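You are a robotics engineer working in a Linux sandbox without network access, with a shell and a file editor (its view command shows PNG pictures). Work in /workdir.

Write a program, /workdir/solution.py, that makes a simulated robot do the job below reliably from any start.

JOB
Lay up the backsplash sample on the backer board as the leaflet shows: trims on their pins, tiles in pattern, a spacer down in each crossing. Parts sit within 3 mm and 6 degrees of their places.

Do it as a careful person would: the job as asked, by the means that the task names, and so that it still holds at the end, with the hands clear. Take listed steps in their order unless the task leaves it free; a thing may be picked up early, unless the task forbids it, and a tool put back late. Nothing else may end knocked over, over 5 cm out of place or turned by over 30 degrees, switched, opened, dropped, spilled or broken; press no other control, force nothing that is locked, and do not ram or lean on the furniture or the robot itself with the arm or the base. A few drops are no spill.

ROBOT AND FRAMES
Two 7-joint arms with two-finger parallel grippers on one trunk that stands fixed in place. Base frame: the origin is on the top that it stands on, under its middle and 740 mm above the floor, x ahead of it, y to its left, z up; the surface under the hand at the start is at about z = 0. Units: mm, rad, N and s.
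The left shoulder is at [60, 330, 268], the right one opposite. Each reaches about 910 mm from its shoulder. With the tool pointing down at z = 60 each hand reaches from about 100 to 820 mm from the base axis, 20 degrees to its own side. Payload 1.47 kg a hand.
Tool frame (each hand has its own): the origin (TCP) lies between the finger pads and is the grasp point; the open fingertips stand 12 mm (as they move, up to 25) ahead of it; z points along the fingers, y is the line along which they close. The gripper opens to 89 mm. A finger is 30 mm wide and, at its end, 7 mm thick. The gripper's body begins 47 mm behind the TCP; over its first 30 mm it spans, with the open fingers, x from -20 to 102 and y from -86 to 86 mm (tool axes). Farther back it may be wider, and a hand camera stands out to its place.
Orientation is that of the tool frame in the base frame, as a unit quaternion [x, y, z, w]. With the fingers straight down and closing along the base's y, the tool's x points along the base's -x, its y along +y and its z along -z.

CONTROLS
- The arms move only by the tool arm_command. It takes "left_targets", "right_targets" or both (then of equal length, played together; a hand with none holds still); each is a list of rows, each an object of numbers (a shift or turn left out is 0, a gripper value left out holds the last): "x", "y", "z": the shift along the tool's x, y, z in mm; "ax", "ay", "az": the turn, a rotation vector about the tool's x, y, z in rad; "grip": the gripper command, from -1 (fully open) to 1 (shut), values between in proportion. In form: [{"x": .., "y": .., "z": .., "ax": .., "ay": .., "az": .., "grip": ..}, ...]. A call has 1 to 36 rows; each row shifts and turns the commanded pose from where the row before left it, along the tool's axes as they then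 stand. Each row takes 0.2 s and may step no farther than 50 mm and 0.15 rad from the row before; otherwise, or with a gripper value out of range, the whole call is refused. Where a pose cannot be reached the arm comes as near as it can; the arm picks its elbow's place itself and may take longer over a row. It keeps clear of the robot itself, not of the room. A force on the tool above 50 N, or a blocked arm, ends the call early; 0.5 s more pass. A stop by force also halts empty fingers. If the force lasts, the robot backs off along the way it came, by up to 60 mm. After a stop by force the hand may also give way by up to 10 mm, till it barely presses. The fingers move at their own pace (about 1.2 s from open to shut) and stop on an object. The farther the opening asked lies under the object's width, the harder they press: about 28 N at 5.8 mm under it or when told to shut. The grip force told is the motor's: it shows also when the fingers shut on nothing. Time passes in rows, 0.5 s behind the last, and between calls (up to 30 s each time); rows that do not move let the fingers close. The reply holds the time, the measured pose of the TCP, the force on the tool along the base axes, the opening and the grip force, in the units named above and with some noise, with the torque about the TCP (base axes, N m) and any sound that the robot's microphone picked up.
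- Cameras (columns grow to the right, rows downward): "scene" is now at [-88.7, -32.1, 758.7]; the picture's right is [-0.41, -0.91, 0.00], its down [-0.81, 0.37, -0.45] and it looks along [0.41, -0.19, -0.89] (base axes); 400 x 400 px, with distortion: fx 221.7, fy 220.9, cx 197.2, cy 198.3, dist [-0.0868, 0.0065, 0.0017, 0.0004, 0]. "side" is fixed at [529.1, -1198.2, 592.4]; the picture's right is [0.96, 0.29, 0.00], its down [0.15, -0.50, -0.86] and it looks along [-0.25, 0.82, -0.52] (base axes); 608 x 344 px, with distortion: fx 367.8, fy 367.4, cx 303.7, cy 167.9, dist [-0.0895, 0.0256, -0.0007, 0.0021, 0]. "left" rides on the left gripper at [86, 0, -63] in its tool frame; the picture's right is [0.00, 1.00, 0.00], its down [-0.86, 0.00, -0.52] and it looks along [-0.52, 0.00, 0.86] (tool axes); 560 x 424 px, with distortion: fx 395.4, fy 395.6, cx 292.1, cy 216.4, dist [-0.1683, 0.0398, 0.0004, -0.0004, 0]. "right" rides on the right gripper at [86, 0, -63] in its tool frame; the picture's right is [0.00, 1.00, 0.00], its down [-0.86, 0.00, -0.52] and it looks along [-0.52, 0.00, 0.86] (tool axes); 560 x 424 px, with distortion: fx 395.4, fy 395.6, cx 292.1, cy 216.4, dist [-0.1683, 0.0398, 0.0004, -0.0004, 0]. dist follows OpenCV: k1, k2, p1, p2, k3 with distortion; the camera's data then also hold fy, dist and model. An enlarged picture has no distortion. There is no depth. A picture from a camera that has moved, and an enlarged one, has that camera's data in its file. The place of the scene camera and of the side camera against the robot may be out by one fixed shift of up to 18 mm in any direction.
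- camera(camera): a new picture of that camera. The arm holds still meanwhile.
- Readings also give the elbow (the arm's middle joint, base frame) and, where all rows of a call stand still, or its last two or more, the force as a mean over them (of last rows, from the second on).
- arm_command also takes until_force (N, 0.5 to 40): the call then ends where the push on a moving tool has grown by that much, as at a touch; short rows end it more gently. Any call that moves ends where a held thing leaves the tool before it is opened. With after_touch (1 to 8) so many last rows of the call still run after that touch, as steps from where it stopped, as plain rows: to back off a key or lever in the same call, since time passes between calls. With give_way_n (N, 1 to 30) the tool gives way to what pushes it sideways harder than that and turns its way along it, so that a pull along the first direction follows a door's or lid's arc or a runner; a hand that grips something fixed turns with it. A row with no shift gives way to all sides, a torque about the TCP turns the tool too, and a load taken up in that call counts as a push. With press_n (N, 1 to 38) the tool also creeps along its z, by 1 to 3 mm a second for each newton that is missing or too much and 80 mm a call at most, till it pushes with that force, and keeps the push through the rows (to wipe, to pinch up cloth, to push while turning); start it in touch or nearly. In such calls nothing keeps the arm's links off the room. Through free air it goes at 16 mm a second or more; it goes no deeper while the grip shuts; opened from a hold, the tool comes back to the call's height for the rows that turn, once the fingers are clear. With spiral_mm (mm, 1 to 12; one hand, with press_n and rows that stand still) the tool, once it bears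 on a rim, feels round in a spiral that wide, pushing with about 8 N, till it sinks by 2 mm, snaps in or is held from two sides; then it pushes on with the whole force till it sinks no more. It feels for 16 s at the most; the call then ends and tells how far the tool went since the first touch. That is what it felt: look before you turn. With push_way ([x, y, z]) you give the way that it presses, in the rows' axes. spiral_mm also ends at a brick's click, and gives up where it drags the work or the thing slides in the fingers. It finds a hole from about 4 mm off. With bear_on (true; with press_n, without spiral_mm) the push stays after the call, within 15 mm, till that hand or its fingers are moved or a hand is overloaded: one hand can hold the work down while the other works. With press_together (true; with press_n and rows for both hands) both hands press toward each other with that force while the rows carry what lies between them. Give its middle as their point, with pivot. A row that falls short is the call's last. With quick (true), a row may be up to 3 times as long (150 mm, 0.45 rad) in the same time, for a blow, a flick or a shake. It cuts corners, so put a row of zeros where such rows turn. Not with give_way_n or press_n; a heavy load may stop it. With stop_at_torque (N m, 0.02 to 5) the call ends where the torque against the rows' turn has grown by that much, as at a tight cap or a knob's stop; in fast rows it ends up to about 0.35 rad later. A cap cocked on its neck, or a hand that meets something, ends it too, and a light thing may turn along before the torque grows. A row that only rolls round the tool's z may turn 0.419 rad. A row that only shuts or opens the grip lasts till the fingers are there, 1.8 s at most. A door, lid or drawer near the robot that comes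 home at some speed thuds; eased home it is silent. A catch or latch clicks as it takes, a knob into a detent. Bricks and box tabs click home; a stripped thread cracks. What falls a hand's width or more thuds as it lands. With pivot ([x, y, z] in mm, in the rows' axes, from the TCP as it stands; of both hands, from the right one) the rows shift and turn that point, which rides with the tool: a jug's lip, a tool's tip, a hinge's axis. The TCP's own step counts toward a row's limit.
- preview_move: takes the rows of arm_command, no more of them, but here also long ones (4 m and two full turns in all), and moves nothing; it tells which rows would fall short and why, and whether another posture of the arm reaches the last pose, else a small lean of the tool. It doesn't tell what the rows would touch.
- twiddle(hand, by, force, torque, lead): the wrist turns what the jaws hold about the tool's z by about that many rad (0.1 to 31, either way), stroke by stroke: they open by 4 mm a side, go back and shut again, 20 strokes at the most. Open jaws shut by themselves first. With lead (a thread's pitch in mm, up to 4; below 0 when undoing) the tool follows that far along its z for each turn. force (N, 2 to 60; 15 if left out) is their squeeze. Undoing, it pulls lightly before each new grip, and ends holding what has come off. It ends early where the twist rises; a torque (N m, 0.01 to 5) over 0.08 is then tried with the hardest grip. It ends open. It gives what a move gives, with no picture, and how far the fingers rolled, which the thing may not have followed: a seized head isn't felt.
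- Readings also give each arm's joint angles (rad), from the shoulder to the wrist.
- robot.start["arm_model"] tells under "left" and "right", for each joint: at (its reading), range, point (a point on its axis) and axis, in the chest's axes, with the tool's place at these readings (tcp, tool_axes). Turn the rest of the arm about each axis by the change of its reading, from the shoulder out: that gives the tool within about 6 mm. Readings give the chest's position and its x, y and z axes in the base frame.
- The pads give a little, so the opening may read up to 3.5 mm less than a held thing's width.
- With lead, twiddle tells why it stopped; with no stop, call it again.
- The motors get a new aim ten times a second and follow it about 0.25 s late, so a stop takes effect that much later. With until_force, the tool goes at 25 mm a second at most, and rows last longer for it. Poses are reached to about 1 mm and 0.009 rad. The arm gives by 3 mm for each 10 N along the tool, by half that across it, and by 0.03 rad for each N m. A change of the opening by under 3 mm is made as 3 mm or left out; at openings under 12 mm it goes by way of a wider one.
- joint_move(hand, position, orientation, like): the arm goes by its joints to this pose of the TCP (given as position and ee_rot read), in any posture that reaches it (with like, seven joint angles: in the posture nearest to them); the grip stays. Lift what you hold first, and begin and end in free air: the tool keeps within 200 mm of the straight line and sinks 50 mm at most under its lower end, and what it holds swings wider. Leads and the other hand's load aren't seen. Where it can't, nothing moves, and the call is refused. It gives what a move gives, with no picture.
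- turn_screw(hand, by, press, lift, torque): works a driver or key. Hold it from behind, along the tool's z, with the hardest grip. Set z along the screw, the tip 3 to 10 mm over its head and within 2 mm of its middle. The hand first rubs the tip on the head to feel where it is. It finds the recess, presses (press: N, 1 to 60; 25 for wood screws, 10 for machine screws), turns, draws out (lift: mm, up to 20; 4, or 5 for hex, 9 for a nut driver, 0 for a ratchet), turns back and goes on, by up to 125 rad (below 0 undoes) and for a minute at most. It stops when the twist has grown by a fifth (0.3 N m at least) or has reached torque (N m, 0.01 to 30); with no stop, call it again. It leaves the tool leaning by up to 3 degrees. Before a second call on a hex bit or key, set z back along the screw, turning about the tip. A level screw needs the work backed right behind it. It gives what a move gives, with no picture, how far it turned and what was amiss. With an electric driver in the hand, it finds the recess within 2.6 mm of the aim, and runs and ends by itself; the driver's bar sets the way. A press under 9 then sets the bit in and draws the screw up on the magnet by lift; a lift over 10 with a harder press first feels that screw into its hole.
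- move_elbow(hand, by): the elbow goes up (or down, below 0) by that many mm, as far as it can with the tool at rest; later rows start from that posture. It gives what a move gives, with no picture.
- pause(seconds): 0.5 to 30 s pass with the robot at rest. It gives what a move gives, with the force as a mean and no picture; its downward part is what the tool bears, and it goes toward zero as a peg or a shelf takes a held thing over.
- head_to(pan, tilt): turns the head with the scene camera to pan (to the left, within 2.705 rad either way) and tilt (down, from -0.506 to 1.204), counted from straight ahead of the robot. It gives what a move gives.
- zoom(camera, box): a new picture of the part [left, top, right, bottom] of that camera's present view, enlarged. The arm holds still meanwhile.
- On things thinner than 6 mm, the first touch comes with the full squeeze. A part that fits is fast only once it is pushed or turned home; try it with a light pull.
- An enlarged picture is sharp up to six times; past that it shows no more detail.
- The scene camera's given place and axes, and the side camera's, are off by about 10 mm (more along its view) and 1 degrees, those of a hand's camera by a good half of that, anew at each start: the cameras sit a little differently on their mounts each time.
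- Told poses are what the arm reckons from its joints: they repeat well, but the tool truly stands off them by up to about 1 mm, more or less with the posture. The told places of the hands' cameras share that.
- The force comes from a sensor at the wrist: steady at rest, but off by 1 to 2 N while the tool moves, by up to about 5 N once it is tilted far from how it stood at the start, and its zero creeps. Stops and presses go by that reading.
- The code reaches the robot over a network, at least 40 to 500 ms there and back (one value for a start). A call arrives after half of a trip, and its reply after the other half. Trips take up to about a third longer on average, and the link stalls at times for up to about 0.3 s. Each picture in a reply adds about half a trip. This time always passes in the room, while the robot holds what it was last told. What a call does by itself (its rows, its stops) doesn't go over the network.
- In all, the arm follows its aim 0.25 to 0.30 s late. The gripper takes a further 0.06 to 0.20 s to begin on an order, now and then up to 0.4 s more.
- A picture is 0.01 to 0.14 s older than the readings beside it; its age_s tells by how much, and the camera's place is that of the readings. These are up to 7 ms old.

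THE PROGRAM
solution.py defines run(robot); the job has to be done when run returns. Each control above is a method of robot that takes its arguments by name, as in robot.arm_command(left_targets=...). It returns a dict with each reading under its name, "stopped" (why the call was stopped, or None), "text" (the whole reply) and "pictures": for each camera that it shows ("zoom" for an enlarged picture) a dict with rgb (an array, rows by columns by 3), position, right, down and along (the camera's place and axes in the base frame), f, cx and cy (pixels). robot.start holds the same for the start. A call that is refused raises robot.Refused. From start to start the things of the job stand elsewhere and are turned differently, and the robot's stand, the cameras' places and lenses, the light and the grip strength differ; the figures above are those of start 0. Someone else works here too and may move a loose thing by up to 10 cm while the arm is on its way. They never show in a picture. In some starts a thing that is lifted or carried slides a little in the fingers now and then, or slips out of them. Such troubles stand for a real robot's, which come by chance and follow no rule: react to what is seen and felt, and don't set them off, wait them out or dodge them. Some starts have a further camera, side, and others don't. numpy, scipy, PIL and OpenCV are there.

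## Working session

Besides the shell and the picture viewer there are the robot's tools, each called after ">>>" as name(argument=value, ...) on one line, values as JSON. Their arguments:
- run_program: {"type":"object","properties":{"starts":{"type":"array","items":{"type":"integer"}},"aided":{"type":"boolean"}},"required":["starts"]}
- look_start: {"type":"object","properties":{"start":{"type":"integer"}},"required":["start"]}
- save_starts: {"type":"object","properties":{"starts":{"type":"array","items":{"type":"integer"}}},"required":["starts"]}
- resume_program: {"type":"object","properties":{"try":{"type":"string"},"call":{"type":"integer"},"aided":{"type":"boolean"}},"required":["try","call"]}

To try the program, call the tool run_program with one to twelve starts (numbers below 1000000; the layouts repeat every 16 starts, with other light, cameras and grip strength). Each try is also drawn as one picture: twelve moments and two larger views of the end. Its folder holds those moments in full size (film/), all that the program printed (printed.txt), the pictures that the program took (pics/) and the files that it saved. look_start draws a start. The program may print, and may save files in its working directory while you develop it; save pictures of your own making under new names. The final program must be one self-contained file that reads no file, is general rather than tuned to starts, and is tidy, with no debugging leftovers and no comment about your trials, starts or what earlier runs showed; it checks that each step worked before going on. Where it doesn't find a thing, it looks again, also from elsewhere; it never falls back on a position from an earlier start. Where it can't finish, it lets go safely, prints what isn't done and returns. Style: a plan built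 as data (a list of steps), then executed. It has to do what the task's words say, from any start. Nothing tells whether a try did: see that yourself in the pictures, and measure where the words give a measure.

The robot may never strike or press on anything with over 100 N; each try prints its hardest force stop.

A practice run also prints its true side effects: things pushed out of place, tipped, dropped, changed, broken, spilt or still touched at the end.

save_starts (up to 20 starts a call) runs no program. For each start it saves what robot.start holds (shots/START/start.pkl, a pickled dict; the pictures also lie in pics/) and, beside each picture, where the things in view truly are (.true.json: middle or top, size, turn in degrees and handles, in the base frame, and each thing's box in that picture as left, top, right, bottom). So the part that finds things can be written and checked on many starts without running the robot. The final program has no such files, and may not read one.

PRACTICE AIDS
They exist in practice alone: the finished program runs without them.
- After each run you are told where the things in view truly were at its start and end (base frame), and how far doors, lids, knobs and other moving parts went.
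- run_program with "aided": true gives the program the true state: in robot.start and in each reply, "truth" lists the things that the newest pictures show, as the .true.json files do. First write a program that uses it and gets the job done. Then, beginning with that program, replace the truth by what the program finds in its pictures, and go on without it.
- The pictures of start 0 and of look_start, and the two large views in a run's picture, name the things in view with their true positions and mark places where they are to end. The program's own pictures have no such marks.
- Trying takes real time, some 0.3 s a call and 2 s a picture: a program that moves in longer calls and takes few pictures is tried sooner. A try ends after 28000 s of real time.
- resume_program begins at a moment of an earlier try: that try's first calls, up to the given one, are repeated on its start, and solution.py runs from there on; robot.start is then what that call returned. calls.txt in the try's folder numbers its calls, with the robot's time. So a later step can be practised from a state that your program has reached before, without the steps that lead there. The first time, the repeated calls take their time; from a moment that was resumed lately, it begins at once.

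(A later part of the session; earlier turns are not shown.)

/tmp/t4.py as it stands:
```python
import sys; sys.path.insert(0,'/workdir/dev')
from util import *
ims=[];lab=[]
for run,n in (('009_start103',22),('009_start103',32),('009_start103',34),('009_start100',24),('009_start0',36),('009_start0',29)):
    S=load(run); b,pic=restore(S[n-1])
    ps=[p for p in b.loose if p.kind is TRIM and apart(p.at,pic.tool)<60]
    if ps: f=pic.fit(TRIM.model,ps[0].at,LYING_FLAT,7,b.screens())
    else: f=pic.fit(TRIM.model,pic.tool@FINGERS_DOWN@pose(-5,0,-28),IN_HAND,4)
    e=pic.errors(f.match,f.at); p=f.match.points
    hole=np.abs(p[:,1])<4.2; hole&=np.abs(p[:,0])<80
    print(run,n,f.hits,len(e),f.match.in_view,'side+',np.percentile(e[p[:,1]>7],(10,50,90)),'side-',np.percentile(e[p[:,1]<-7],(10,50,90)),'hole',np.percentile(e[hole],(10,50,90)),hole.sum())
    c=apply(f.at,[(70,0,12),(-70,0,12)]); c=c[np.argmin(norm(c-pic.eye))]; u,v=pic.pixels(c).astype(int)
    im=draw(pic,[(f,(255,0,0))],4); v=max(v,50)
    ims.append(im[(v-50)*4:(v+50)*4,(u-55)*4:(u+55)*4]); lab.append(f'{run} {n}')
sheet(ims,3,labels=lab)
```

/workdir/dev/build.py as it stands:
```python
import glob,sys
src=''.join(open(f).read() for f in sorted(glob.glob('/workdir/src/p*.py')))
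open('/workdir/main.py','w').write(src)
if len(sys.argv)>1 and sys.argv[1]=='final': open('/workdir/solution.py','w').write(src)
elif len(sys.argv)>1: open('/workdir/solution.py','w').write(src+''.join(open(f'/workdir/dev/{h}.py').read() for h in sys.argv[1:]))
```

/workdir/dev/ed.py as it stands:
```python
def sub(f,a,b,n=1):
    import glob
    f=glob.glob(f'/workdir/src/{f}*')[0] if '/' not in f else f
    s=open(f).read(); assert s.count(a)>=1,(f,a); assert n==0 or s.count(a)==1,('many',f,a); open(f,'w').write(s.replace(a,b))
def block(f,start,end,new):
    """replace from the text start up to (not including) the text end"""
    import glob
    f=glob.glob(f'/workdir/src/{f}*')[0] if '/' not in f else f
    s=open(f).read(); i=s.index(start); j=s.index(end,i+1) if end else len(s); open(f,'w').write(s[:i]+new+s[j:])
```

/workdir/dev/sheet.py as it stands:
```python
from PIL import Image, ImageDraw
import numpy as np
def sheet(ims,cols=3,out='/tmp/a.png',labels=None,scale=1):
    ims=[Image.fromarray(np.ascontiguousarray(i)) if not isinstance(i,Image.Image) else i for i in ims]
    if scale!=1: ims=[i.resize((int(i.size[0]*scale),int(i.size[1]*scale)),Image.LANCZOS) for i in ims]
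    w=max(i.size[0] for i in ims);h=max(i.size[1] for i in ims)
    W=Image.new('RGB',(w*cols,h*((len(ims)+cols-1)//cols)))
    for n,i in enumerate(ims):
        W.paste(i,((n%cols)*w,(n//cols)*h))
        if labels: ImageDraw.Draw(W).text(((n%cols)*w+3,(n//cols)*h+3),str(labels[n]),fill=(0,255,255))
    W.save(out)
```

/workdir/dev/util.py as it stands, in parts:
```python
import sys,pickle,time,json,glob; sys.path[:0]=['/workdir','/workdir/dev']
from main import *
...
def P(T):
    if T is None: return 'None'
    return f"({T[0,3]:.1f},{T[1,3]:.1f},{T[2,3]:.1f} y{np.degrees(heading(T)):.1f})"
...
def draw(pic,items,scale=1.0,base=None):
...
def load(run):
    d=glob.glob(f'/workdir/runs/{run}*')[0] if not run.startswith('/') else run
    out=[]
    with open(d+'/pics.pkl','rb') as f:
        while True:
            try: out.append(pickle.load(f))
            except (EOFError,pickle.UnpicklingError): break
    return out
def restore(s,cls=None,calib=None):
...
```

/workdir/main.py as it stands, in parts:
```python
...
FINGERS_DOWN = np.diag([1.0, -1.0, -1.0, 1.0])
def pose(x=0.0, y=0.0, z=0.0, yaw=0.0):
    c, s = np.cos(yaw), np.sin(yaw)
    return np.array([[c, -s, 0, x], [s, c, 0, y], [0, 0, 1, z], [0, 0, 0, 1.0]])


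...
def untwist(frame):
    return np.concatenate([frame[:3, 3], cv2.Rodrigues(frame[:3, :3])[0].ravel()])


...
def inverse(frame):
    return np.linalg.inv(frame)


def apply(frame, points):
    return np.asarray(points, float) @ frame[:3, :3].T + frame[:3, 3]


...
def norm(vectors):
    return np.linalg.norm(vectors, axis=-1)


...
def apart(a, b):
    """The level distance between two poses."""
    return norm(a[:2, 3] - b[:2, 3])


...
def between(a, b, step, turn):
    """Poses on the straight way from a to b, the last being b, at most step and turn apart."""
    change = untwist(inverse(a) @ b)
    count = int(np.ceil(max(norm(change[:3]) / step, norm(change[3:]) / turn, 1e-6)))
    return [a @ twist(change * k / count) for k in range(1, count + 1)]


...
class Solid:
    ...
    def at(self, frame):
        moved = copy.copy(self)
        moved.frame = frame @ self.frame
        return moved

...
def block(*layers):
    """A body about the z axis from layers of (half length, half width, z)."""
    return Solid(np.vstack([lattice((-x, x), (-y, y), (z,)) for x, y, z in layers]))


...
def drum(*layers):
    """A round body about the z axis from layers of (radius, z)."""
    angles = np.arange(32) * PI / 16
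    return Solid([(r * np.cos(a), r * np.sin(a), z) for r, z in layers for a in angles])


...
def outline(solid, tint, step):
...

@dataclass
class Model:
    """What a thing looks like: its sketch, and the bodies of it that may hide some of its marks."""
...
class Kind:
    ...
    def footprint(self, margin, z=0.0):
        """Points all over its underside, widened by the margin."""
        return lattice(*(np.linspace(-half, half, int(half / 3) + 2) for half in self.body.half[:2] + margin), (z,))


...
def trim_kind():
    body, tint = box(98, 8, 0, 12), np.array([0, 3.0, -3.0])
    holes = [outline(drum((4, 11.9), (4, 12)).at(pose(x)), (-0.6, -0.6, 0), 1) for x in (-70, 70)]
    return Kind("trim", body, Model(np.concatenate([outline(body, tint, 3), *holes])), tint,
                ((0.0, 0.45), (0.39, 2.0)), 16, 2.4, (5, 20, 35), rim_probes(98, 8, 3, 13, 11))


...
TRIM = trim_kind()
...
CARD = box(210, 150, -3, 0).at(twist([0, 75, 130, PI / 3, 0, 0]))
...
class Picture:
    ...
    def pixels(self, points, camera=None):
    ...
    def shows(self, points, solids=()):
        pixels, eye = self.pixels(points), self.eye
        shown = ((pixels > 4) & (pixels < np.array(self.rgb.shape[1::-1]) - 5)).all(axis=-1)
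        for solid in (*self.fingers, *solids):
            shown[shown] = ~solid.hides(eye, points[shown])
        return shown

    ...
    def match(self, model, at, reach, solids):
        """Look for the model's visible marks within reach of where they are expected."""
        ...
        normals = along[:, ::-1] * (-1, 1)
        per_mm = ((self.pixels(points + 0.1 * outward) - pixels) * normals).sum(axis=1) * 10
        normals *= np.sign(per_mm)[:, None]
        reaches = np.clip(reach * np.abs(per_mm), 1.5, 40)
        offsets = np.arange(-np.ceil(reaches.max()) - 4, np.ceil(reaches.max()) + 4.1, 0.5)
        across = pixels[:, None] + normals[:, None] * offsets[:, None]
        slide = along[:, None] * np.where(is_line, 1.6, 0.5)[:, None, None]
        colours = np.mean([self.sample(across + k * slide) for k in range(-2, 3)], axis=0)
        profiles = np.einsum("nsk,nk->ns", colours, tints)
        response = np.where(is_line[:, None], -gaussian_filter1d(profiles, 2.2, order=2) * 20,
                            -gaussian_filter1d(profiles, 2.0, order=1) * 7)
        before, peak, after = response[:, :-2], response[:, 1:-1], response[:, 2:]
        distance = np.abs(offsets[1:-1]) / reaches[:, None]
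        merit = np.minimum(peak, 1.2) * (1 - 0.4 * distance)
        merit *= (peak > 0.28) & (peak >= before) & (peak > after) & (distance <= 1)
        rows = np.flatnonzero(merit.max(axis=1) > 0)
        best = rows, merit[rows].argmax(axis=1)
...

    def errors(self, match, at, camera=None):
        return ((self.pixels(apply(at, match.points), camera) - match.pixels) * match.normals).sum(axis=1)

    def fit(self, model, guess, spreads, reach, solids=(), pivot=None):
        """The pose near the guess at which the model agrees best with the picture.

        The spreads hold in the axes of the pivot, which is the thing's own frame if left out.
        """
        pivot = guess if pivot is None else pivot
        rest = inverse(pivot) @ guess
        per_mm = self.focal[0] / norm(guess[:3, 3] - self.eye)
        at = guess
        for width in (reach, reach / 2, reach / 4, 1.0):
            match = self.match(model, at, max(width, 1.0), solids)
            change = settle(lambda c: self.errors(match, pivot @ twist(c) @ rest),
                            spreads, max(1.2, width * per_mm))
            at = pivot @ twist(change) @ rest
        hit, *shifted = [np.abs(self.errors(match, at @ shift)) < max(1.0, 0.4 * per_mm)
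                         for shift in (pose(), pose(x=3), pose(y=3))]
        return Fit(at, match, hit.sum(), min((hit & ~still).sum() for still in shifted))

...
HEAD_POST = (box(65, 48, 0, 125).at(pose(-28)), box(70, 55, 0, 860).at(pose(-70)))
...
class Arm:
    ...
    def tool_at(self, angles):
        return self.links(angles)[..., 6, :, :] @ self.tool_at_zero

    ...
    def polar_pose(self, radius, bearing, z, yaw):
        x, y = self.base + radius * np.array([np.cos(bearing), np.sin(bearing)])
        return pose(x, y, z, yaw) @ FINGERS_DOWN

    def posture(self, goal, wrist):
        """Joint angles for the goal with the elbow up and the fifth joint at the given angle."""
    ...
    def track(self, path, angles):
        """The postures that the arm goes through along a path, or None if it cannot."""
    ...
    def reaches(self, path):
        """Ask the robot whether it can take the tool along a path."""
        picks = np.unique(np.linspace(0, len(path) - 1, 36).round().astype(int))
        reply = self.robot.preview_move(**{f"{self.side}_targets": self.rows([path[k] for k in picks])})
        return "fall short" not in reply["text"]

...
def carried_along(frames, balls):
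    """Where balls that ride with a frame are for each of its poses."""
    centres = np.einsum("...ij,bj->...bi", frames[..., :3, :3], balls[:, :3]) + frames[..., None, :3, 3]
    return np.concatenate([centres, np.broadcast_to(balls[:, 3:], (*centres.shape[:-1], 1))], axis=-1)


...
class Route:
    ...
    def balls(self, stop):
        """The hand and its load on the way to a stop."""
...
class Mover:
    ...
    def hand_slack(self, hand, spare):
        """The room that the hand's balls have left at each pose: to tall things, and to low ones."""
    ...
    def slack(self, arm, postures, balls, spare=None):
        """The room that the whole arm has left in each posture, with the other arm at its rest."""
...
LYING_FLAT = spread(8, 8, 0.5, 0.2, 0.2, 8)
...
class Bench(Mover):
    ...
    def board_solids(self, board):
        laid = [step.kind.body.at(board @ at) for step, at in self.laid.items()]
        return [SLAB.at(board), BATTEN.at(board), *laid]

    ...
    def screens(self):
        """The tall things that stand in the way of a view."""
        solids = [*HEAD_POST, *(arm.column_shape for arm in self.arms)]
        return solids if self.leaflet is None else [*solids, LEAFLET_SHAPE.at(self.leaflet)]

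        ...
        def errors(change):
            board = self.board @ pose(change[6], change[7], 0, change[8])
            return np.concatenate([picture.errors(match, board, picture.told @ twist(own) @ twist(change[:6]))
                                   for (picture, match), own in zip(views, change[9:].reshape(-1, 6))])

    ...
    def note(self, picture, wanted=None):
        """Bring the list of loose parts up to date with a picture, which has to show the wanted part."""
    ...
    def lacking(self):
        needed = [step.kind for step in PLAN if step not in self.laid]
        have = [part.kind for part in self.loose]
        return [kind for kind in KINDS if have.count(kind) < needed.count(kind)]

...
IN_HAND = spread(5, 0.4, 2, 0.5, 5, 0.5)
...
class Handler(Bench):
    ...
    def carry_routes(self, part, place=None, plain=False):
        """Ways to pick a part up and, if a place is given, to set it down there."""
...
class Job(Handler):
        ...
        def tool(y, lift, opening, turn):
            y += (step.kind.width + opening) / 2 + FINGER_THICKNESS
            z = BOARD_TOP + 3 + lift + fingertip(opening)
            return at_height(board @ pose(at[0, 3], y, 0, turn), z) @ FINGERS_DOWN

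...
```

View /tmp/a.png

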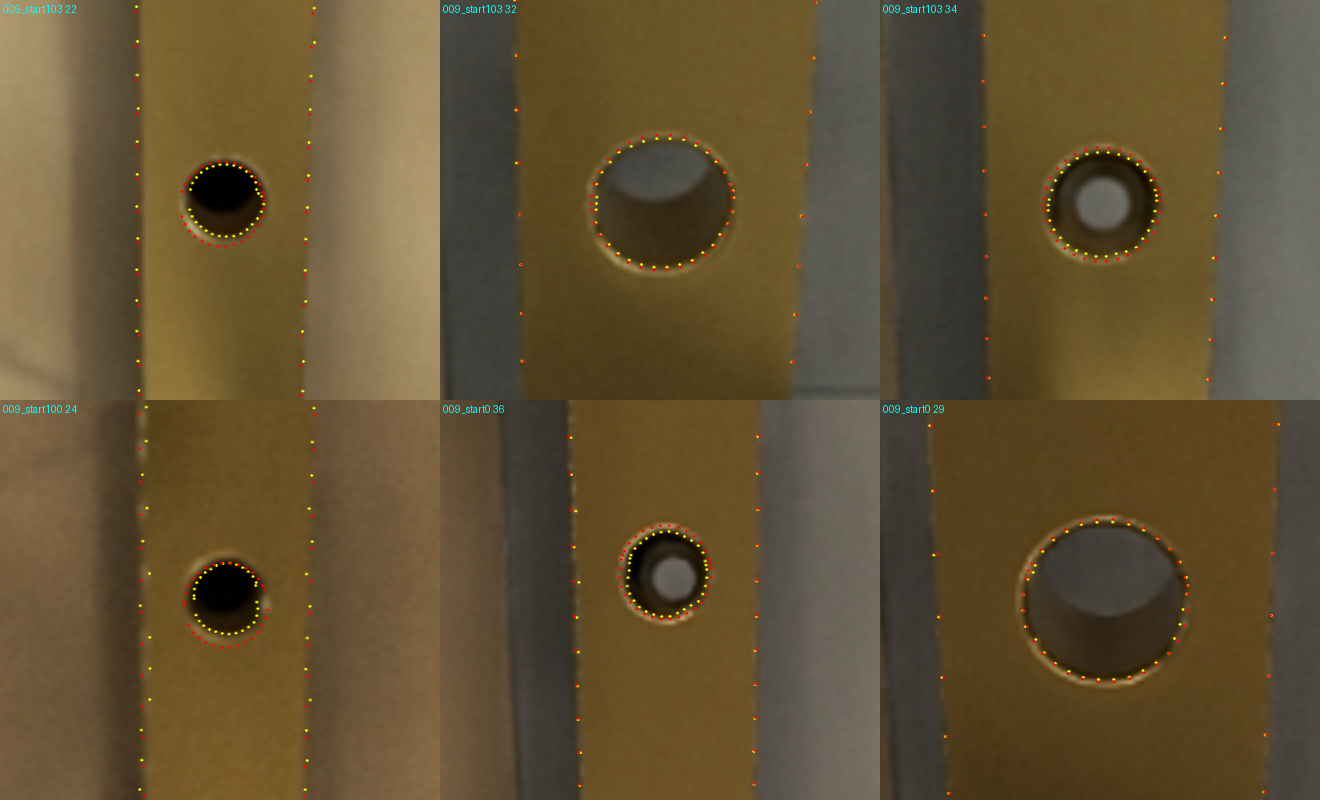

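```bash
cd /workdir; cp main.py /tmp/main_old.py; python3 - <<'E'
import sys; sys.path.insert(0,'dev')
from ed import *
block('p3','        profiles = np.einsum("nsk,nk->ns", colours, tints)','    def errors(self','''        # Edges are picked in the logarithms, which do not mind the light, and placed in plain colours,
        # where blur favours neither side.
        rough = strongest(np.einsum("nsk,nk->ns", colours, tints), is_line, offsets, 0, reaches, 0.28)
        rows = np.flatnonzero(np.isfinite(rough))
        middle = colours[rows, np.searchsorted(offsets, rough[rows])]
        plain = np.einsum("nsk,nk->ns", np.exp(colours[rows] - middle[:, None]), tints[rows])
        fine = strongest(plain, is_line[rows], offsets, rough[rows], np.full(len(rows), 2.0), 0.1)
        found = pixels[rows] + normals[rows] * np.where(np.isfinite(fine), fine, rough[rows])[:, None]
        return Match(model.sketch[keep, 0][rows], found, normals[rows], len(points))

''')
sub('p3','''@dataclass
class Match:''','''def strongest(profiles, is_line, offsets, expected, reaches, least):
    """Where each profile falls (or, for a line, peaks) most within reach; not a number if nowhere."""
    response = np.where(is_line[:, None], -gaussian_filter1d(profiles, 2.2, order=2) * 20,
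                        -gaussian_filter1d(profiles, 2.0, order=1) * 7)
    before, peak, after = response[:, :-2], response[:, 1:-1], response[:, 2:]
    distance = np.abs(offsets[1:-1] - np.reshape(expected, (-1, 1))) / reaches[:, None]
    merit = np.minimum(peak, 1.2) * (1 - 0.4 * distance)
    merit *= (peak > least) & (peak >= before) & (peak > after) & (distance <= 1)
    best = np.arange(len(merit)), merit.argmax(axis=1)
    bend = np.minimum(before[best] - 2 * peak[best] + after[best], -1e-9)
    return np.where(merit[best] > 0, offsets[1:-1][best[1]] + 0.25 * (before[best] - after[best]) / bend, np.nan)


@dataclass
class Match:''')
sub('p2','outline(drum((4, 11.9), (4, 12)).at(pose(x)), (-0.6, -0.6, 0), 1) for','outline(drum((3.85, 11.9), (3.85, 12)).at(pose(x)), (-0.6, -0.6, 0), 1) for')
E
python3 dev/build.py; python3 /tmp/t4.py; cat > /tmp/t5.py <<'E'
import sys; sys.path.insert(0,'/workdir/dev')
from util import *
import collections
R=collections.defaultdict(list)
for run in ('008_start100','008_start101','008_start103','008_start104','008_start106','008_start107','009_start0','009_start100','009_start103'):
    S=load(run); cal={s['side']:s for s in S}; ref=restore(S[min(len(S)-1,22)])[0]
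    for s in S:
        b,pic=restore(s,calib=cal[s['side']])
        for p in (b.loose if s['n']>22 else ref.loose):
            sh=pic.shows(apply(p.at,p.kind.footprint(0,9)),ref.screens()); d=norm(p.at[:3,3]-pic.eye)
            if sh.mean()>0.7 and d<450:
                f=pic.fit(p.kind.model,p.at,LYING_FLAT,7,ref.screens()+ref.board_solids(ref.board))
                e=pic.errors(f.match,f.at)
                if len(e)>10: R[p.kind.name,d<230].append((f.support,np.median(e),np.median(np.abs(e))))
for k in sorted(R):
    a=np.array(R[k]); print(k,len(a),'support',np.percentile(a[:,0],(2,10,50)),'bias',np.percentile(a[:,1],(10,50,90)),'abs',np.median(a[:,2]).round(2))
E
python3 /tmp/t5.py > /tmp/o1 & cp main.py /tmp/main_new.py; mkdir -p /tmp/old/dev; cp /tmp/main_old.py /tmp/old/main.py; sed "s#'/workdir','/workdir/dev'#'/tmp/old','/workdir/dev'#" dev/util.py > /tmp/old/dev/util.py; sed "s#/workdir/dev#/tmp/old/dev#" /tmp/t5.py > /tmp/t5o.py; (cd /tmp; python3 /tmp/t5o.py); wait; echo new; cat /tmp/o1
```

```text
009_start103 22 140 188 199 side+ [-1.35 -0.94 -0.1 ] side- [-1.67 -0.83  0.11] hole [0.05 0.39 0.83] 66
009_start103 32 91 93 93 side+ [-0.34 -0.07  0.14] side- [-0.16  0.11  0.33] hole [-0.59  0.1   0.42] 34
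009_start103 34 183 183 186 side+ [-0.43 -0.03  0.2 ] side- [-0.26 -0.01  0.23] hole [-0.07  0.35  0.63] 66
009_start100 24 140 185 199 side+ [-1.13 -0.39  0.77] side- [-1.35 -0.7   1.28] hole [0.09 0.69 1.  ] 56
009_start0 36 185 190 193 side+ [-0.46 -0.16  0.28] side- [-0.82 -0.14  0.25] hole [-0.25  0.23  0.75] 68
009_start0 29 82 82 82 side+ [-0.17  0.01  0.31] side- [-0.21  0.17  0.35] hole [-0.79 -0.12  0.31] 34
('blue liner', np.False_) 58 support [0.71 0.81 0.96] bias [0.11 0.42 0.62] abs 0.42
('blue liner', np.True_) 1 support [0.99 0.99 0.99] bias [0.39 0.39 0.39] abs 0.39
('green tile', np.False_) 68 support [0.97 0.98 0.98] bias [0.01 0.15 0.25] abs 0.17
('green tile', np.True_) 1 support [0.99 0.99 0.99] bias [0.17 0.17 0.17] abs 0.18
('spacer', np.False_) 161 support [0.53 0.76 0.96] bias [0.01 0.21 0.4 ] abs 0.28
('spacer', np.True_) 10 support [0.76 0.86 0.98] bias [-0.08  0.    0.08] abs 0.23
('trim', np.False_) 22 support [0.57 0.6  0.73] bias [-0.29  0.33  0.55] abs 0.49
('trim', np.True_) 42 support [0.33 0.4  0.54] bias [-0.35 -0.06  0.28] abs 0.85
('white tile', np.False_) 94 support [0.85 0.95 0.99] bias [-0.09  0.05  0.23] abs 0.13
('white tile', np.True_) 4 support [0.98 0.98 0.98] bias [-0.27 -0.24  0.22] abs 0.35
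new
('blue liner', np.False_) 58 support [0.92 0.97 0.98] bias [0.18 0.34 0.44] abs 0.34
('blue liner', np.True_) 1 support [0.99 0.99 0.99] bias [0.36 0.36 0.36] abs 0.36
('green tile', np.False_) 68 support [0.96 0.98 0.99] bias [0.11 0.28 0.36] abs 0.28
('green tile', np.True_) 1 support [0.99 0.99 0.99] bias [0.27 0.27 0.27] abs 0.27
('spacer', np.False_) 161 support [0.56 0.87 0.98] bias [-0.05  0.05  0.17] abs 0.17
('spacer', np.True_) 10 support [0.75 0.87 0.97] bias [-0.12 -0.05  0.06] abs 0.27
('trim', np.False_) 22 support [0.76 0.79 0.88] bias [0.1  0.19 0.37] abs 0.3
('trim', np.True_) 42 support [0.58 0.67 0.84] bias [-0.17 -0.01  0.13] abs 0.44
('white tile', np.False_) 94 support [0.69 0.88 0.99] bias [0.1  0.24 0.39] abs 0.25
('white tile', np.True_) 4 support [0.98 0.98 0.98] bias [-0.2  -0.19  0.25] abs 0.31
```

```bash
cd /workdir; python3 - <<'E'
import sys; sys.path.insert(0,'dev')
from ed import *
sub('p3','max(1.0, 0.4 * per_mm)','max(1.4, 0.5 * per_mm)')
E
python3 dev/build.py; python3 /tmp/t5.py > /tmp/o1 & cat > /tmp/t1.py <<'E'
import sys; sys.path.insert(0,'/workdir/dev')
from util import *
for run,n,sg in (('009_start103',32,0),('009_start103',33,0),('009_start0',29,0),('009_start0',30,0)):
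    S=load(run); b,pic=restore(S[n-1])
    f=pic.fit(TRIM.model,pic.tool@FINGERS_DOWN@pose(-5,0,-28),IN_HAND,4); print(untwist(inverse(f.at)@pic.tool@FINGERS_DOWN)*(1,1,1,57.3,57.3,57.3),f.hits,f.match.in_view)
for run in ('008_start100','008_start101','008_start103','008_start104','008_start106','008_start107'):
    S=load(run); last=S[-1]
    t=time.time()
    b,_=restore(last); b.loose=[]
    cal={s['side']:s for s in S}
    for s in S:
        _,pic=restore(s,calib=cal[s['side']])
        if s['n']>1: b.note(pic)
    print(run,len(S),[k.name for k in b.lacking()],len(b.loose),'%.1f s'%(time.time()-t),[P(p.at) for p in b.loose if abs(p.at[2,3])>0.1])
E
python3 /tmp/t1.py; wait; cat /tmp/o1
```

```text
[ 5.32 -0.11 28.99 -0.03 -0.51  0.14] 92 93
[ 5.27  0.15 28.97 -0.09 -0.35  0.11] 90 92
[ 7.41  0.18 28.73 -0.1  -0.9   0.03] 82 82
[ 7.32  0.23 29.13 -0.1  -0.67 -0.01] 82 84
008_start100 30 [] 20 11.4 s []
008_start101 21 ['trim'] 19 6.0 s []
008_start103 23 [] 20 7.5 s []
008_start104 22 [] 20 6.8 s []
008_start106 26 [] 21 8.5 s []
008_start107 28 [] 20 8.2 s []
('blue liner', np.False_) 58 support [0.95 0.98 0.99] bias [0.18 0.34 0.44] abs 0.34
('blue liner', np.True_) 1 support [0.99 0.99 0.99] bias [0.36 0.36 0.36] abs 0.36
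('green tile', np.False_) 68 support [0.98 0.98 0.99] bias [0.11 0.28 0.36] abs 0.28
('green tile', np.True_) 1 support [1. 1. 1.] bias [0.27 0.27 0.27] abs 0.27
('spacer', np.False_) 161 support [0.59 0.89 0.99] bias [-0.05  0.05  0.17] abs 0.17
('spacer', np.True_) 10 support [0.77 0.88 0.99] bias [-0.12 -0.05  0.06] abs 0.27
('trim', np.False_) 22 support [0.82 0.84 0.94] bias [0.1  0.19 0.37] abs 0.3
('trim', np.True_) 42 support [0.68 0.82 0.96] bias [-0.17 -0.01  0.13] abs 0.44
('white tile', np.False_) 94 support [0.81 0.97 1.  ] bias [0.1  0.24 0.39] abs 0.25
('white tile', np.True_) 4 support [0.98 0.98 0.98] bias [-0.2  -0.19  0.25] abs 0.31
```

```bash
cd /workdir; python3 dev/build.py hook job; cat > /tmp/t1.py <<'E'
import sys; sys.path.insert(0,'/workdir/dev')
from util import *
run='008_start106'
S=load(run); last=S[-1]
b,pic=restore(last); b.note(pic); ref=b.loose; b.loose=[]
cal={s['side']:s for s in S}; ims=[]
for s in S:
    _,pic=restore(s,calib=cal[s['side']])
    n=set(map(id,b.loose))
    if s['n']>1: b.note(pic)
    for p in b.loose:
        if id(p) not in n and min(apart(p.at,q.at) for q in ref)>8: print(s['n'],p.kind.name,P(p.at),p.seen_from); ims.append(draw(pic,[(p.solid,(255,0,0))]))
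for run,xy in (('008_start104',(8.9,-136)),('008_start106',(570,-133)),('008_start101',(-1.6,171))):
    S=load(run); b,pic=restore(S[-1]); b.note(pic)
    p=min(b.loose,key=lambda p:norm(p.at[:2,3]-xy)); print(run,p.kind.name,P(p.at),'in leaflet',P(inverse(b.leaflet)@p.at))
    for arm in b.arms:
        be=np.sign(arm.base[1])*np.radians(95); arm.rest=arm.angles=arm.posture(arm.polar_pose(400,be,400,be),0.0); arm.aim=arm.tool=arm.tool_at(arm.rest)
    for r in b.carry_routes(p):
        if r.cost>3.1: continue
        hs=np.array([b.hand_slack(carried_along(st[None],r.balls(k)),p) for k,st in enumerate(r.stops)])[...,0].min(axis=0)
        o=[]
        for arm in b.arms:
            for w in (0.0,2.8,-2.8):
                q=arm.posture(r.stops[0],w)
                if q is None: continue
                tr=arm.track(between(r.stops[0],r.stops[1],30,1),q)
                o.append(f"{arm.side[0]}{w:.0f}:"+('x' if tr is None else '%.0f'%b.slack(arm,tr,r.balls(0),p)[0].min()))
        print('  ',P(r.stops[1]),r.opening,hs,o)
    s=min(S,key=lambda s:norm(restore(s)[1].pixels(p.at[:3,3])-(280,180))); pic=restore(s,calib={t['side']:t for t in S}[s['side']])[1]
    ims.append(draw(pic,[(p.solid,(255,0,0)),(HEAD_POST[0],(0,0,255)),(CARD.at(b.leaflet),(0,255,0))]))
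sheet(ims,3)
E
python3 /tmp/t1.py
```

```text
2 spacer (476.8,27.6,0.0 y3.2) 574.173196824483
3 white tile (211.1,390.5,0.0 y71.9) 505.3053393352777
16 trim (-143.3,185.5,0.0 y90.6) 796.9422319901227
008_start104 white tile (8.9,-136.2,0.0 y60.1) in leaflet (-137.2,-504.7,0.0 y152.4)
   (8.9,-136.2,25.5 y60.1) 62 [-8.9   3.97] ['l0:-50', 'l3:-28', 'l-3:-68', 'r0:x', 'r3:x', 'r-3:x']
   (8.9,-136.2,25.5 y-119.9) 62 [26.27  3.97] ['l0:-50', 'l3:x', 'l-3:-68', 'r0:x', 'r3:x', 'r-3:x']
   (8.9,-136.2,25.5 y60.1) 56 [-8.9   2.74] ['l0:-50', 'l3:-28', 'l-3:-68', 'r0:x', 'r3:x', 'r-3:x']
   (8.9,-136.2,25.5 y-119.9) 56 [26.27  2.74] ['l0:-50', 'l3:x', 'l-3:-68', 'r0:x', 'r3:x', 'r-3:x']
   (16.4,-123.2,25.5 y60.1) 62 [-6.77  3.97] ['l0:-44', 'l3:-27', 'l-3:-68', 'r0:x', 'r3:x', 'r-3:x']
   (1.5,-149.2,25.5 y-119.9) 62 [39.28  3.97] ['l0:-54', 'l3:x', 'l-3:-68', 'r3:x', 'r-3:x']
   (1.5,-149.2,25.5 y60.1) 62 [-1.37  3.97] ['l0:-54', 'l3:-26', 'l-3:-68', 'r3:x', 'r-3:x']
   (16.4,-123.2,25.5 y-119.9) 62 [13.27  3.97] ['l0:-44', 'l3:x', 'l-3:-68', 'r0:x', 'r3:x', 'r-3:x']
   (23.9,-110.2,25.5 y60.1) 62 [-13.65   3.97] ['l0:-38', 'l3:-23', 'l-3:-68', 'r0:-14', 'r3:x', 'r-3:x']
   (-6.0,-162.2,25.5 y-119.9) 62 [52.29  3.97] ['l0:-60', 'l3:-31', 'l-3:-68', 'r3:x', 'r-3:x']
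008_start106 spacer (570.3,-132.7,0.0 y3.2) in leaflet (245.5,64.8,0.0 y93.2)
   (570.3,-132.7,37.1 y3.2) 26 [-24.99  11.22] ['l0:-25', 'r0:-25', 'r3:-36', 'r-3:-34']
   (570.3,-132.7,37.1 y48.2) 26 [-34.    11.22] ['l0:-34', 'r0:-34', 'r3:-36', 'r-3:-34']
   (570.3,-132.7,37.1 y93.2) 26 [-28.53  11.22] ['l0:-29', 'r0:-29', 'r3:-36', 'r-3:-34']
   (570.3,-132.7,37.1 y138.2) 26 [-24.79  11.22] ['r0:-25', 'r3:-36', 'r-3:-34']
   (570.3,-132.7,37.1 y-176.8) 26 [-24.99  11.22] ['l0:-25', 'r0:-25', 'r3:-36', 'r-3:-34']
   (570.3,-132.7,37.1 y-131.8) 26 [-10.06  11.22] ['l0:-10', 'r0:-10', 'r3:-36', 'r-3:-34']
   (570.3,-132.7,37.1 y-86.8) 26 [-9.71 11.22] ['l0:-10', 'r0:-10', 'r3:-36', 'r-3:-34']
   (570.3,-132.7,37.1 y-41.8) 26 [-24.79  11.22] ['l0:-25', 'r0:-25', 'r3:-36', 'r-3:-34']
   (570.3,-132.7,37.1 y3.2) 20 [-23.12  11.12] ['l0:-23', 'r0:-23', 'r3:-36', 'r-3:-34']
   (570.3,-132.7,37.1 y48.2) 20 [-34.    11.12] ['l0:-34', 'r0:-34', 'r3:-36', 'r-3:-34']
   (570.3,-132.7,37.1 y93.2) 20 [-28.53  11.12] ['l0:-29', 'r0:-29', 'r3:-36', 'r-3:-34']
   (570.3,-132.7,37.1 y138.2) 20 [-24.79  11.12] ['r0:-25', 'r3:-36', 'r-3:-34']
   (570.3,-132.7,37.1 y-176.8) 20 [-23.12  11.12] ['l0:-23', 'r0:-23', 'r3:-36', 'r-3:-34']
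   (570.3,-132.7,37.1 y-131.8) 20 [-9.68 11.12] ['l0:-10', 'r0:-10', 'r3:-36', 'r-3:-34']
   (570.3,-132.7,37.1 y-86.8) 20 [-9.71 11.12] ['l0:-10', 'r0:-10', 'r3:-36', 'r-3:-34']
   (570.3,-132.7,37.1 y-41.8) 20 [-24.79  11.12] ['l0:-25', 'r0:-25', 'r3:-36', 'r-3:-34']
008_start101 trim (-1.6,171.3,0.0 y56.3) in leaflet (411.0,-389.0,0.0 y-123.6)
   (1.1,175.5,28.0 y56.3) 28 [9.29 2.1 ] ['l3:-12', 'l-3:-23', 'r0:-52', 'r3:-30', 'r-3:-68']
   (-4.4,167.1,28.0 y-123.7) 28 [11.56  2.1 ] ['l3:x', 'l-3:x', 'r0:-58', 'r3:-29', 'r-3:-68']
   (1.1,175.5,28.0 y56.3) 22 [9.29 2.  ] ['l3:-12', 'l-3:-23', 'r0:-52', 'r3:-30', 'r-3:-68']
   (-4.4,167.1,28.0 y-123.7) 22 [11.56  2.  ] ['l3:x', 'l-3:x', 'r0:-58', 'r3:-29', 'r-3:-68']
   (9.4,187.9,28.0 y56.3) 28 [-3.78  2.1 ] ['l3:-4', 'l-3:-10', 'r0:-45', 'r3:-47', 'r-3:-71']
   (-12.7,154.6,28.0 y-123.7) 28 [-0.92  2.1 ] ['l3:x', 'l-3:x', 'r0:-65', 'r3:-37', 'r-3:-68']
```

View /tmp/a.png

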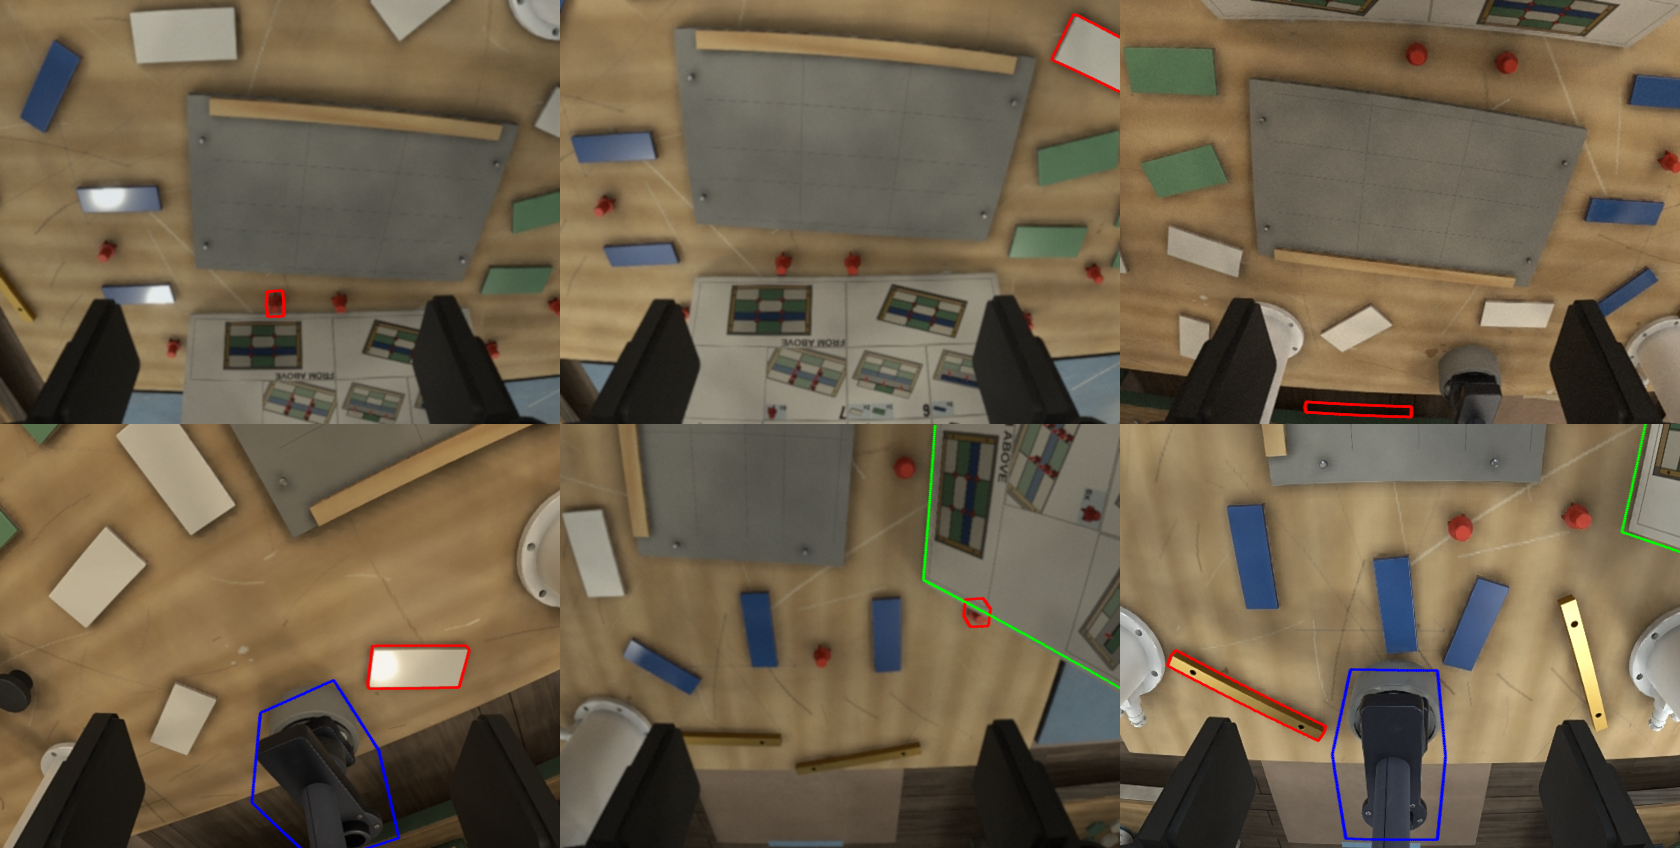

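>>> run_program(starts=[0,100,103], aided=true)

```text
start 0: the program ran to its end; ended at 1485 s after 966 calls; force stops 0; side effects: none; picture: runs/010_start0/film.png
truly, at the start (base frame, mm): backer board middle [301.0, -274.0, 11.0], turned -91.0 degrees; edge trim middle [466.0, -729.0, 6.0], turned 75.0 degrees; edge trim middle [390.0, -641.0, 6.0], turned -98.0 degrees; wall tile middle [197.0, -677.0, 5.0], turned 45.0 degrees; wall tile middle [565.0, 188.0, 5.0], turned 39.0 degrees; wall tile middle [299.0, 120.0, 5.0], turned -84.0 degrees; wall tile middle [505.0, 5.0, 5.0], turned -139.0 degrees; wall tile middle [297.0, -14.0, 5.0], turned -99.0 degrees; wall tile middle [383.0, 140.0, 5.0], turned -82.0 degrees; liner tile middle [409.0, -542.0, 5.0], turned -86.0 degrees; liner tile middle [59.0, -472.0, 5.0], turned 44.0 degrees; liner tile middle [299.0, -547.0, 5.0], turned 150.0 degrees; wall tile middle [152.0, 182.0, 5.0], turned 108.0 degrees; wall tile middle [386.0, -1.0, 5.0], turned -106.0 degrees; wall tile middle [116.0, -33.0, 5.0], turned 180.0 degrees; cross spacer middle [115.0, -120.0, 14.0], turned 1.0 degrees
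truly, at the end (base frame, mm): backer board middle [301.0, -274.0, 11.0], turned -91.0 degrees; edge trim middle [301.0, -444.0, 19.0], turned 89.0 degrees; edge trim middle [308.0, -105.0, 19.0], turned -91.0 degrees; wall tile middle [229.0, -381.0, 17.0], turned -91.0 degrees; wall tile middle [377.0, -276.0, 17.0], turned 89.0 degrees; wall tile middle [286.0, -274.0, 17.0], turned -91.0 degrees; wall tile middle [283.0, -382.0, 17.0], turned -91.0 degrees; wall tile middle [234.0, -164.0, 17.0], turned -91.0 degrees; wall tile middle [288.0, -165.0, 17.0], turned -91.0 degrees; liner tile middle [334.0, -167.0, 17.0], turned -91.0 degrees; liner tile middle [332.0, -274.0, 17.0], turned 89.0 degrees; liner tile middle [329.0, -382.0, 17.0], turned 89.0 degrees; wall tile middle [380.0, -168.0, 17.0], turned 89.0 degrees; wall tile middle [231.0, -273.0, 17.0], turned -91.0 degrees; wall tile middle [375.0, -385.0, 17.0], turned -91.0 degrees; cross spacer middle [115.0, -120.0, 14.0], turned 1.0 degrees
Stopped: no spacer can be brought to its place.
Not done: left spacer over row 1; right spacer over row 1; left spacer over row 2; right spacer over row 2; left spacer over row 3; right spacer over row 3
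1484.6 231 cpu 35 setbacks 27

start 100: the program ran to its end; ended at 1043 s after 853 calls; force stops 0; side effects: none; picture: runs/010_start100/film.png
truly, at the start (base frame, mm): backer board middle [312.0, -290.0, 11.0], turned -90.0 degrees; edge trim middle [223.0, -714.0, 6.0], turned -93.0 degrees; edge trim middle [261.0, -773.0, 6.0], turned 100.0 degrees; wall tile middle [154.0, -538.0, 5.0], turned -19.0 degrees; wall tile middle [112.0, -5.0, 5.0], turned -66.0 degrees; wall tile middle [300.0, 180.0, 5.0], turned 83.0 degrees; wall tile middle [452.0, -27.0, 5.0], turned -99.0 degrees; wall tile middle [241.0, -19.0, 5.0], turned -110.0 degrees; wall tile middle [460.0, 181.0, 5.0], turned -143.0 degrees; liner tile middle [478.0, -621.0, 5.0], turned -68.0 degrees; liner tile middle [356.0, -581.0, 5.0], turned -89.0 degrees; liner tile middle [255.0, -585.0, 5.0], turned -101.0 degrees; wall tile middle [168.0, 135.0, 5.0], turned 55.0 degrees; wall tile middle [335.0, -2.0, 5.0], turned -91.0 degrees; wall tile middle [97.0, -158.0, 5.0], turned -39.0 degrees; cross spacer middle [537.0, 6.0, 14.0], turned 108.0 degrees
truly, at the end (base frame, mm): backer board middle [312.0, -290.0, 11.0], turned -90.0 degrees; edge trim middle [316.0, -120.0, 19.0], turned -90.0 degrees; edge trim middle [315.0, -460.0, 19.0], turned 90.0 degrees; wall tile middle [242.0, -399.0, 17.0], turned -90.0 degrees; wall tile middle [296.0, -398.0, 17.0], turned -90.0 degrees; wall tile middle [297.0, -290.0, 17.0], turned -90.0 degrees; wall tile middle [296.0, -182.0, 17.0], turned -90.0 degrees; wall tile middle [242.0, -181.0, 17.0], turned 90.0 degrees; wall tile middle [389.0, -291.0, 17.0], turned -90.0 degrees; liner tile middle [342.0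, -291.0, 17.0], turned -90.0 degrees; liner tile middle [343.0, -181.0, 17.0], turned -90.0 degrees; liner tile middle [343.0, -398.0, 17.0], turned -90.0 degrees; wall tile middle [389.0, -182.0, 17.0], turned 90.0 degrees; wall tile middle [242.0, -291.0, 17.0], turned -90.0 degrees; wall tile middle [389.0, -398.0, 17.0], turned -90.0 degrees; cross spacer middle [537.0, 6.0, 14.0], turned 108.0 degrees
Stopped: no spacer can be brought to its place.
Not done: right spacer over row 1; left spacer over row 2; right spacer over row 2; left spacer over row 3; right spacer over row 3
1042.9 208 cpu 31 setbacks 23

start 103: the program ran to its end; ended at 917 s after 651 calls; force stops 0; side effects: plinth leaflet was pushed out of place; picture: runs/010_start103/film.png
truly, at the start (base frame, mm): backer board middle [280.0, -385.0, 11.0], turned -88.0 degrees; edge trim middle [190.0, -825.0, 6.0], turned 113.0 degrees; edge trim middle [8.0, -577.0, 6.0], turned 150.0 degrees; wall tile middle [258.0, -707.0, 5.0], turned 177.0 degrees; wall tile middle [465.0, 52.0, 5.0], turned 92.0 degrees; wall tile middle [290.0, 24.0, 5.0], turned -80.0 degrees; wall tile middle [453.0, -160.0, 5.0], turned -94.0 degrees; wall tile middle [579.0, -68.0, 5.0], turned -164.0 degrees; wall tile middle [366.0, 20.0, 5.0], turned -93.0 degrees; liner tile middle [442.0, -572.0, 5.0], turned -91.0 degrees; liner tile middle [486.0, -787.0, 5.0], turned 3.0 degrees; liner tile middle [399.0, -863.0, 5.0], turned -163.0 degrees; wall tile middle [129.0, 62.0, 5.0], turned 10.0 degrees; wall tile middle [333.0, -115.0, 5.0], turned -92.0 degrees; wall tile middle [62.0, -173.0, 5.0], turned 176.0 degrees; cross spacer middle [444.0, -309.0, 14.0], turned 142.0 degrees
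truly, at the end (base frame, mm): backer board middle [280.0, -385.0, 11.0], turned -88.0 degrees; edge trim middle [277.0, -216.0, 19.0], turned 92.0 degrees; edge trim middle [288.0, -554.0, 19.0], turned 92.0 degrees; wall tile middle [213.0, -496.0, 17.0], turned 92.0 degrees; wall tile middle [261.0, -278.0, 17.0], turned 92.0 degrees; wall tile middle [264.0, -386.0, 17.0], turned -89.0 degrees; wall tile middle [210.0, -388.0, 17.0], turned -88.0 degrees; wall tile middle [207.0, -279.0, 17.0], turned 92.0 degrees; wall tile middle [267.0, -494.0, 17.0], turned -88.0 degrees; liner tile middle [322.0, -281.0, 17.0], turned -85.0 degrees; liner tile middle [486.0, -787.0, 5.0], turned 3.0 degrees; liner tile middle [399.0, -863.0, 5.0], turned -163.0 degrees; wall tile middle [129.0, 62.0, 5.0], turned 10.0 degrees; wall tile middle [229.0, -141.0, 5.0], turned -65.0 degrees; wall tile middle [62.0, -173.0, 5.0], turned 176.0 degrees; cross spacer middle [444.0, -309.0, 14.0], turned 142.0 degrees
Stopped: the left hand did not get where it was sent.
Not done: row 3, left blue liner; row 3, right blue liner; row 3, middle blue liner; row 4, left white tile; row 4, right white tile; row 4, middle green tile; left spacer over row 1; right spacer over row 1; left spacer over row 2; right spacer over row 2; left spacer over row 3; right spacer over row 3
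916.6 139 cpu 31 setbacks 19
```

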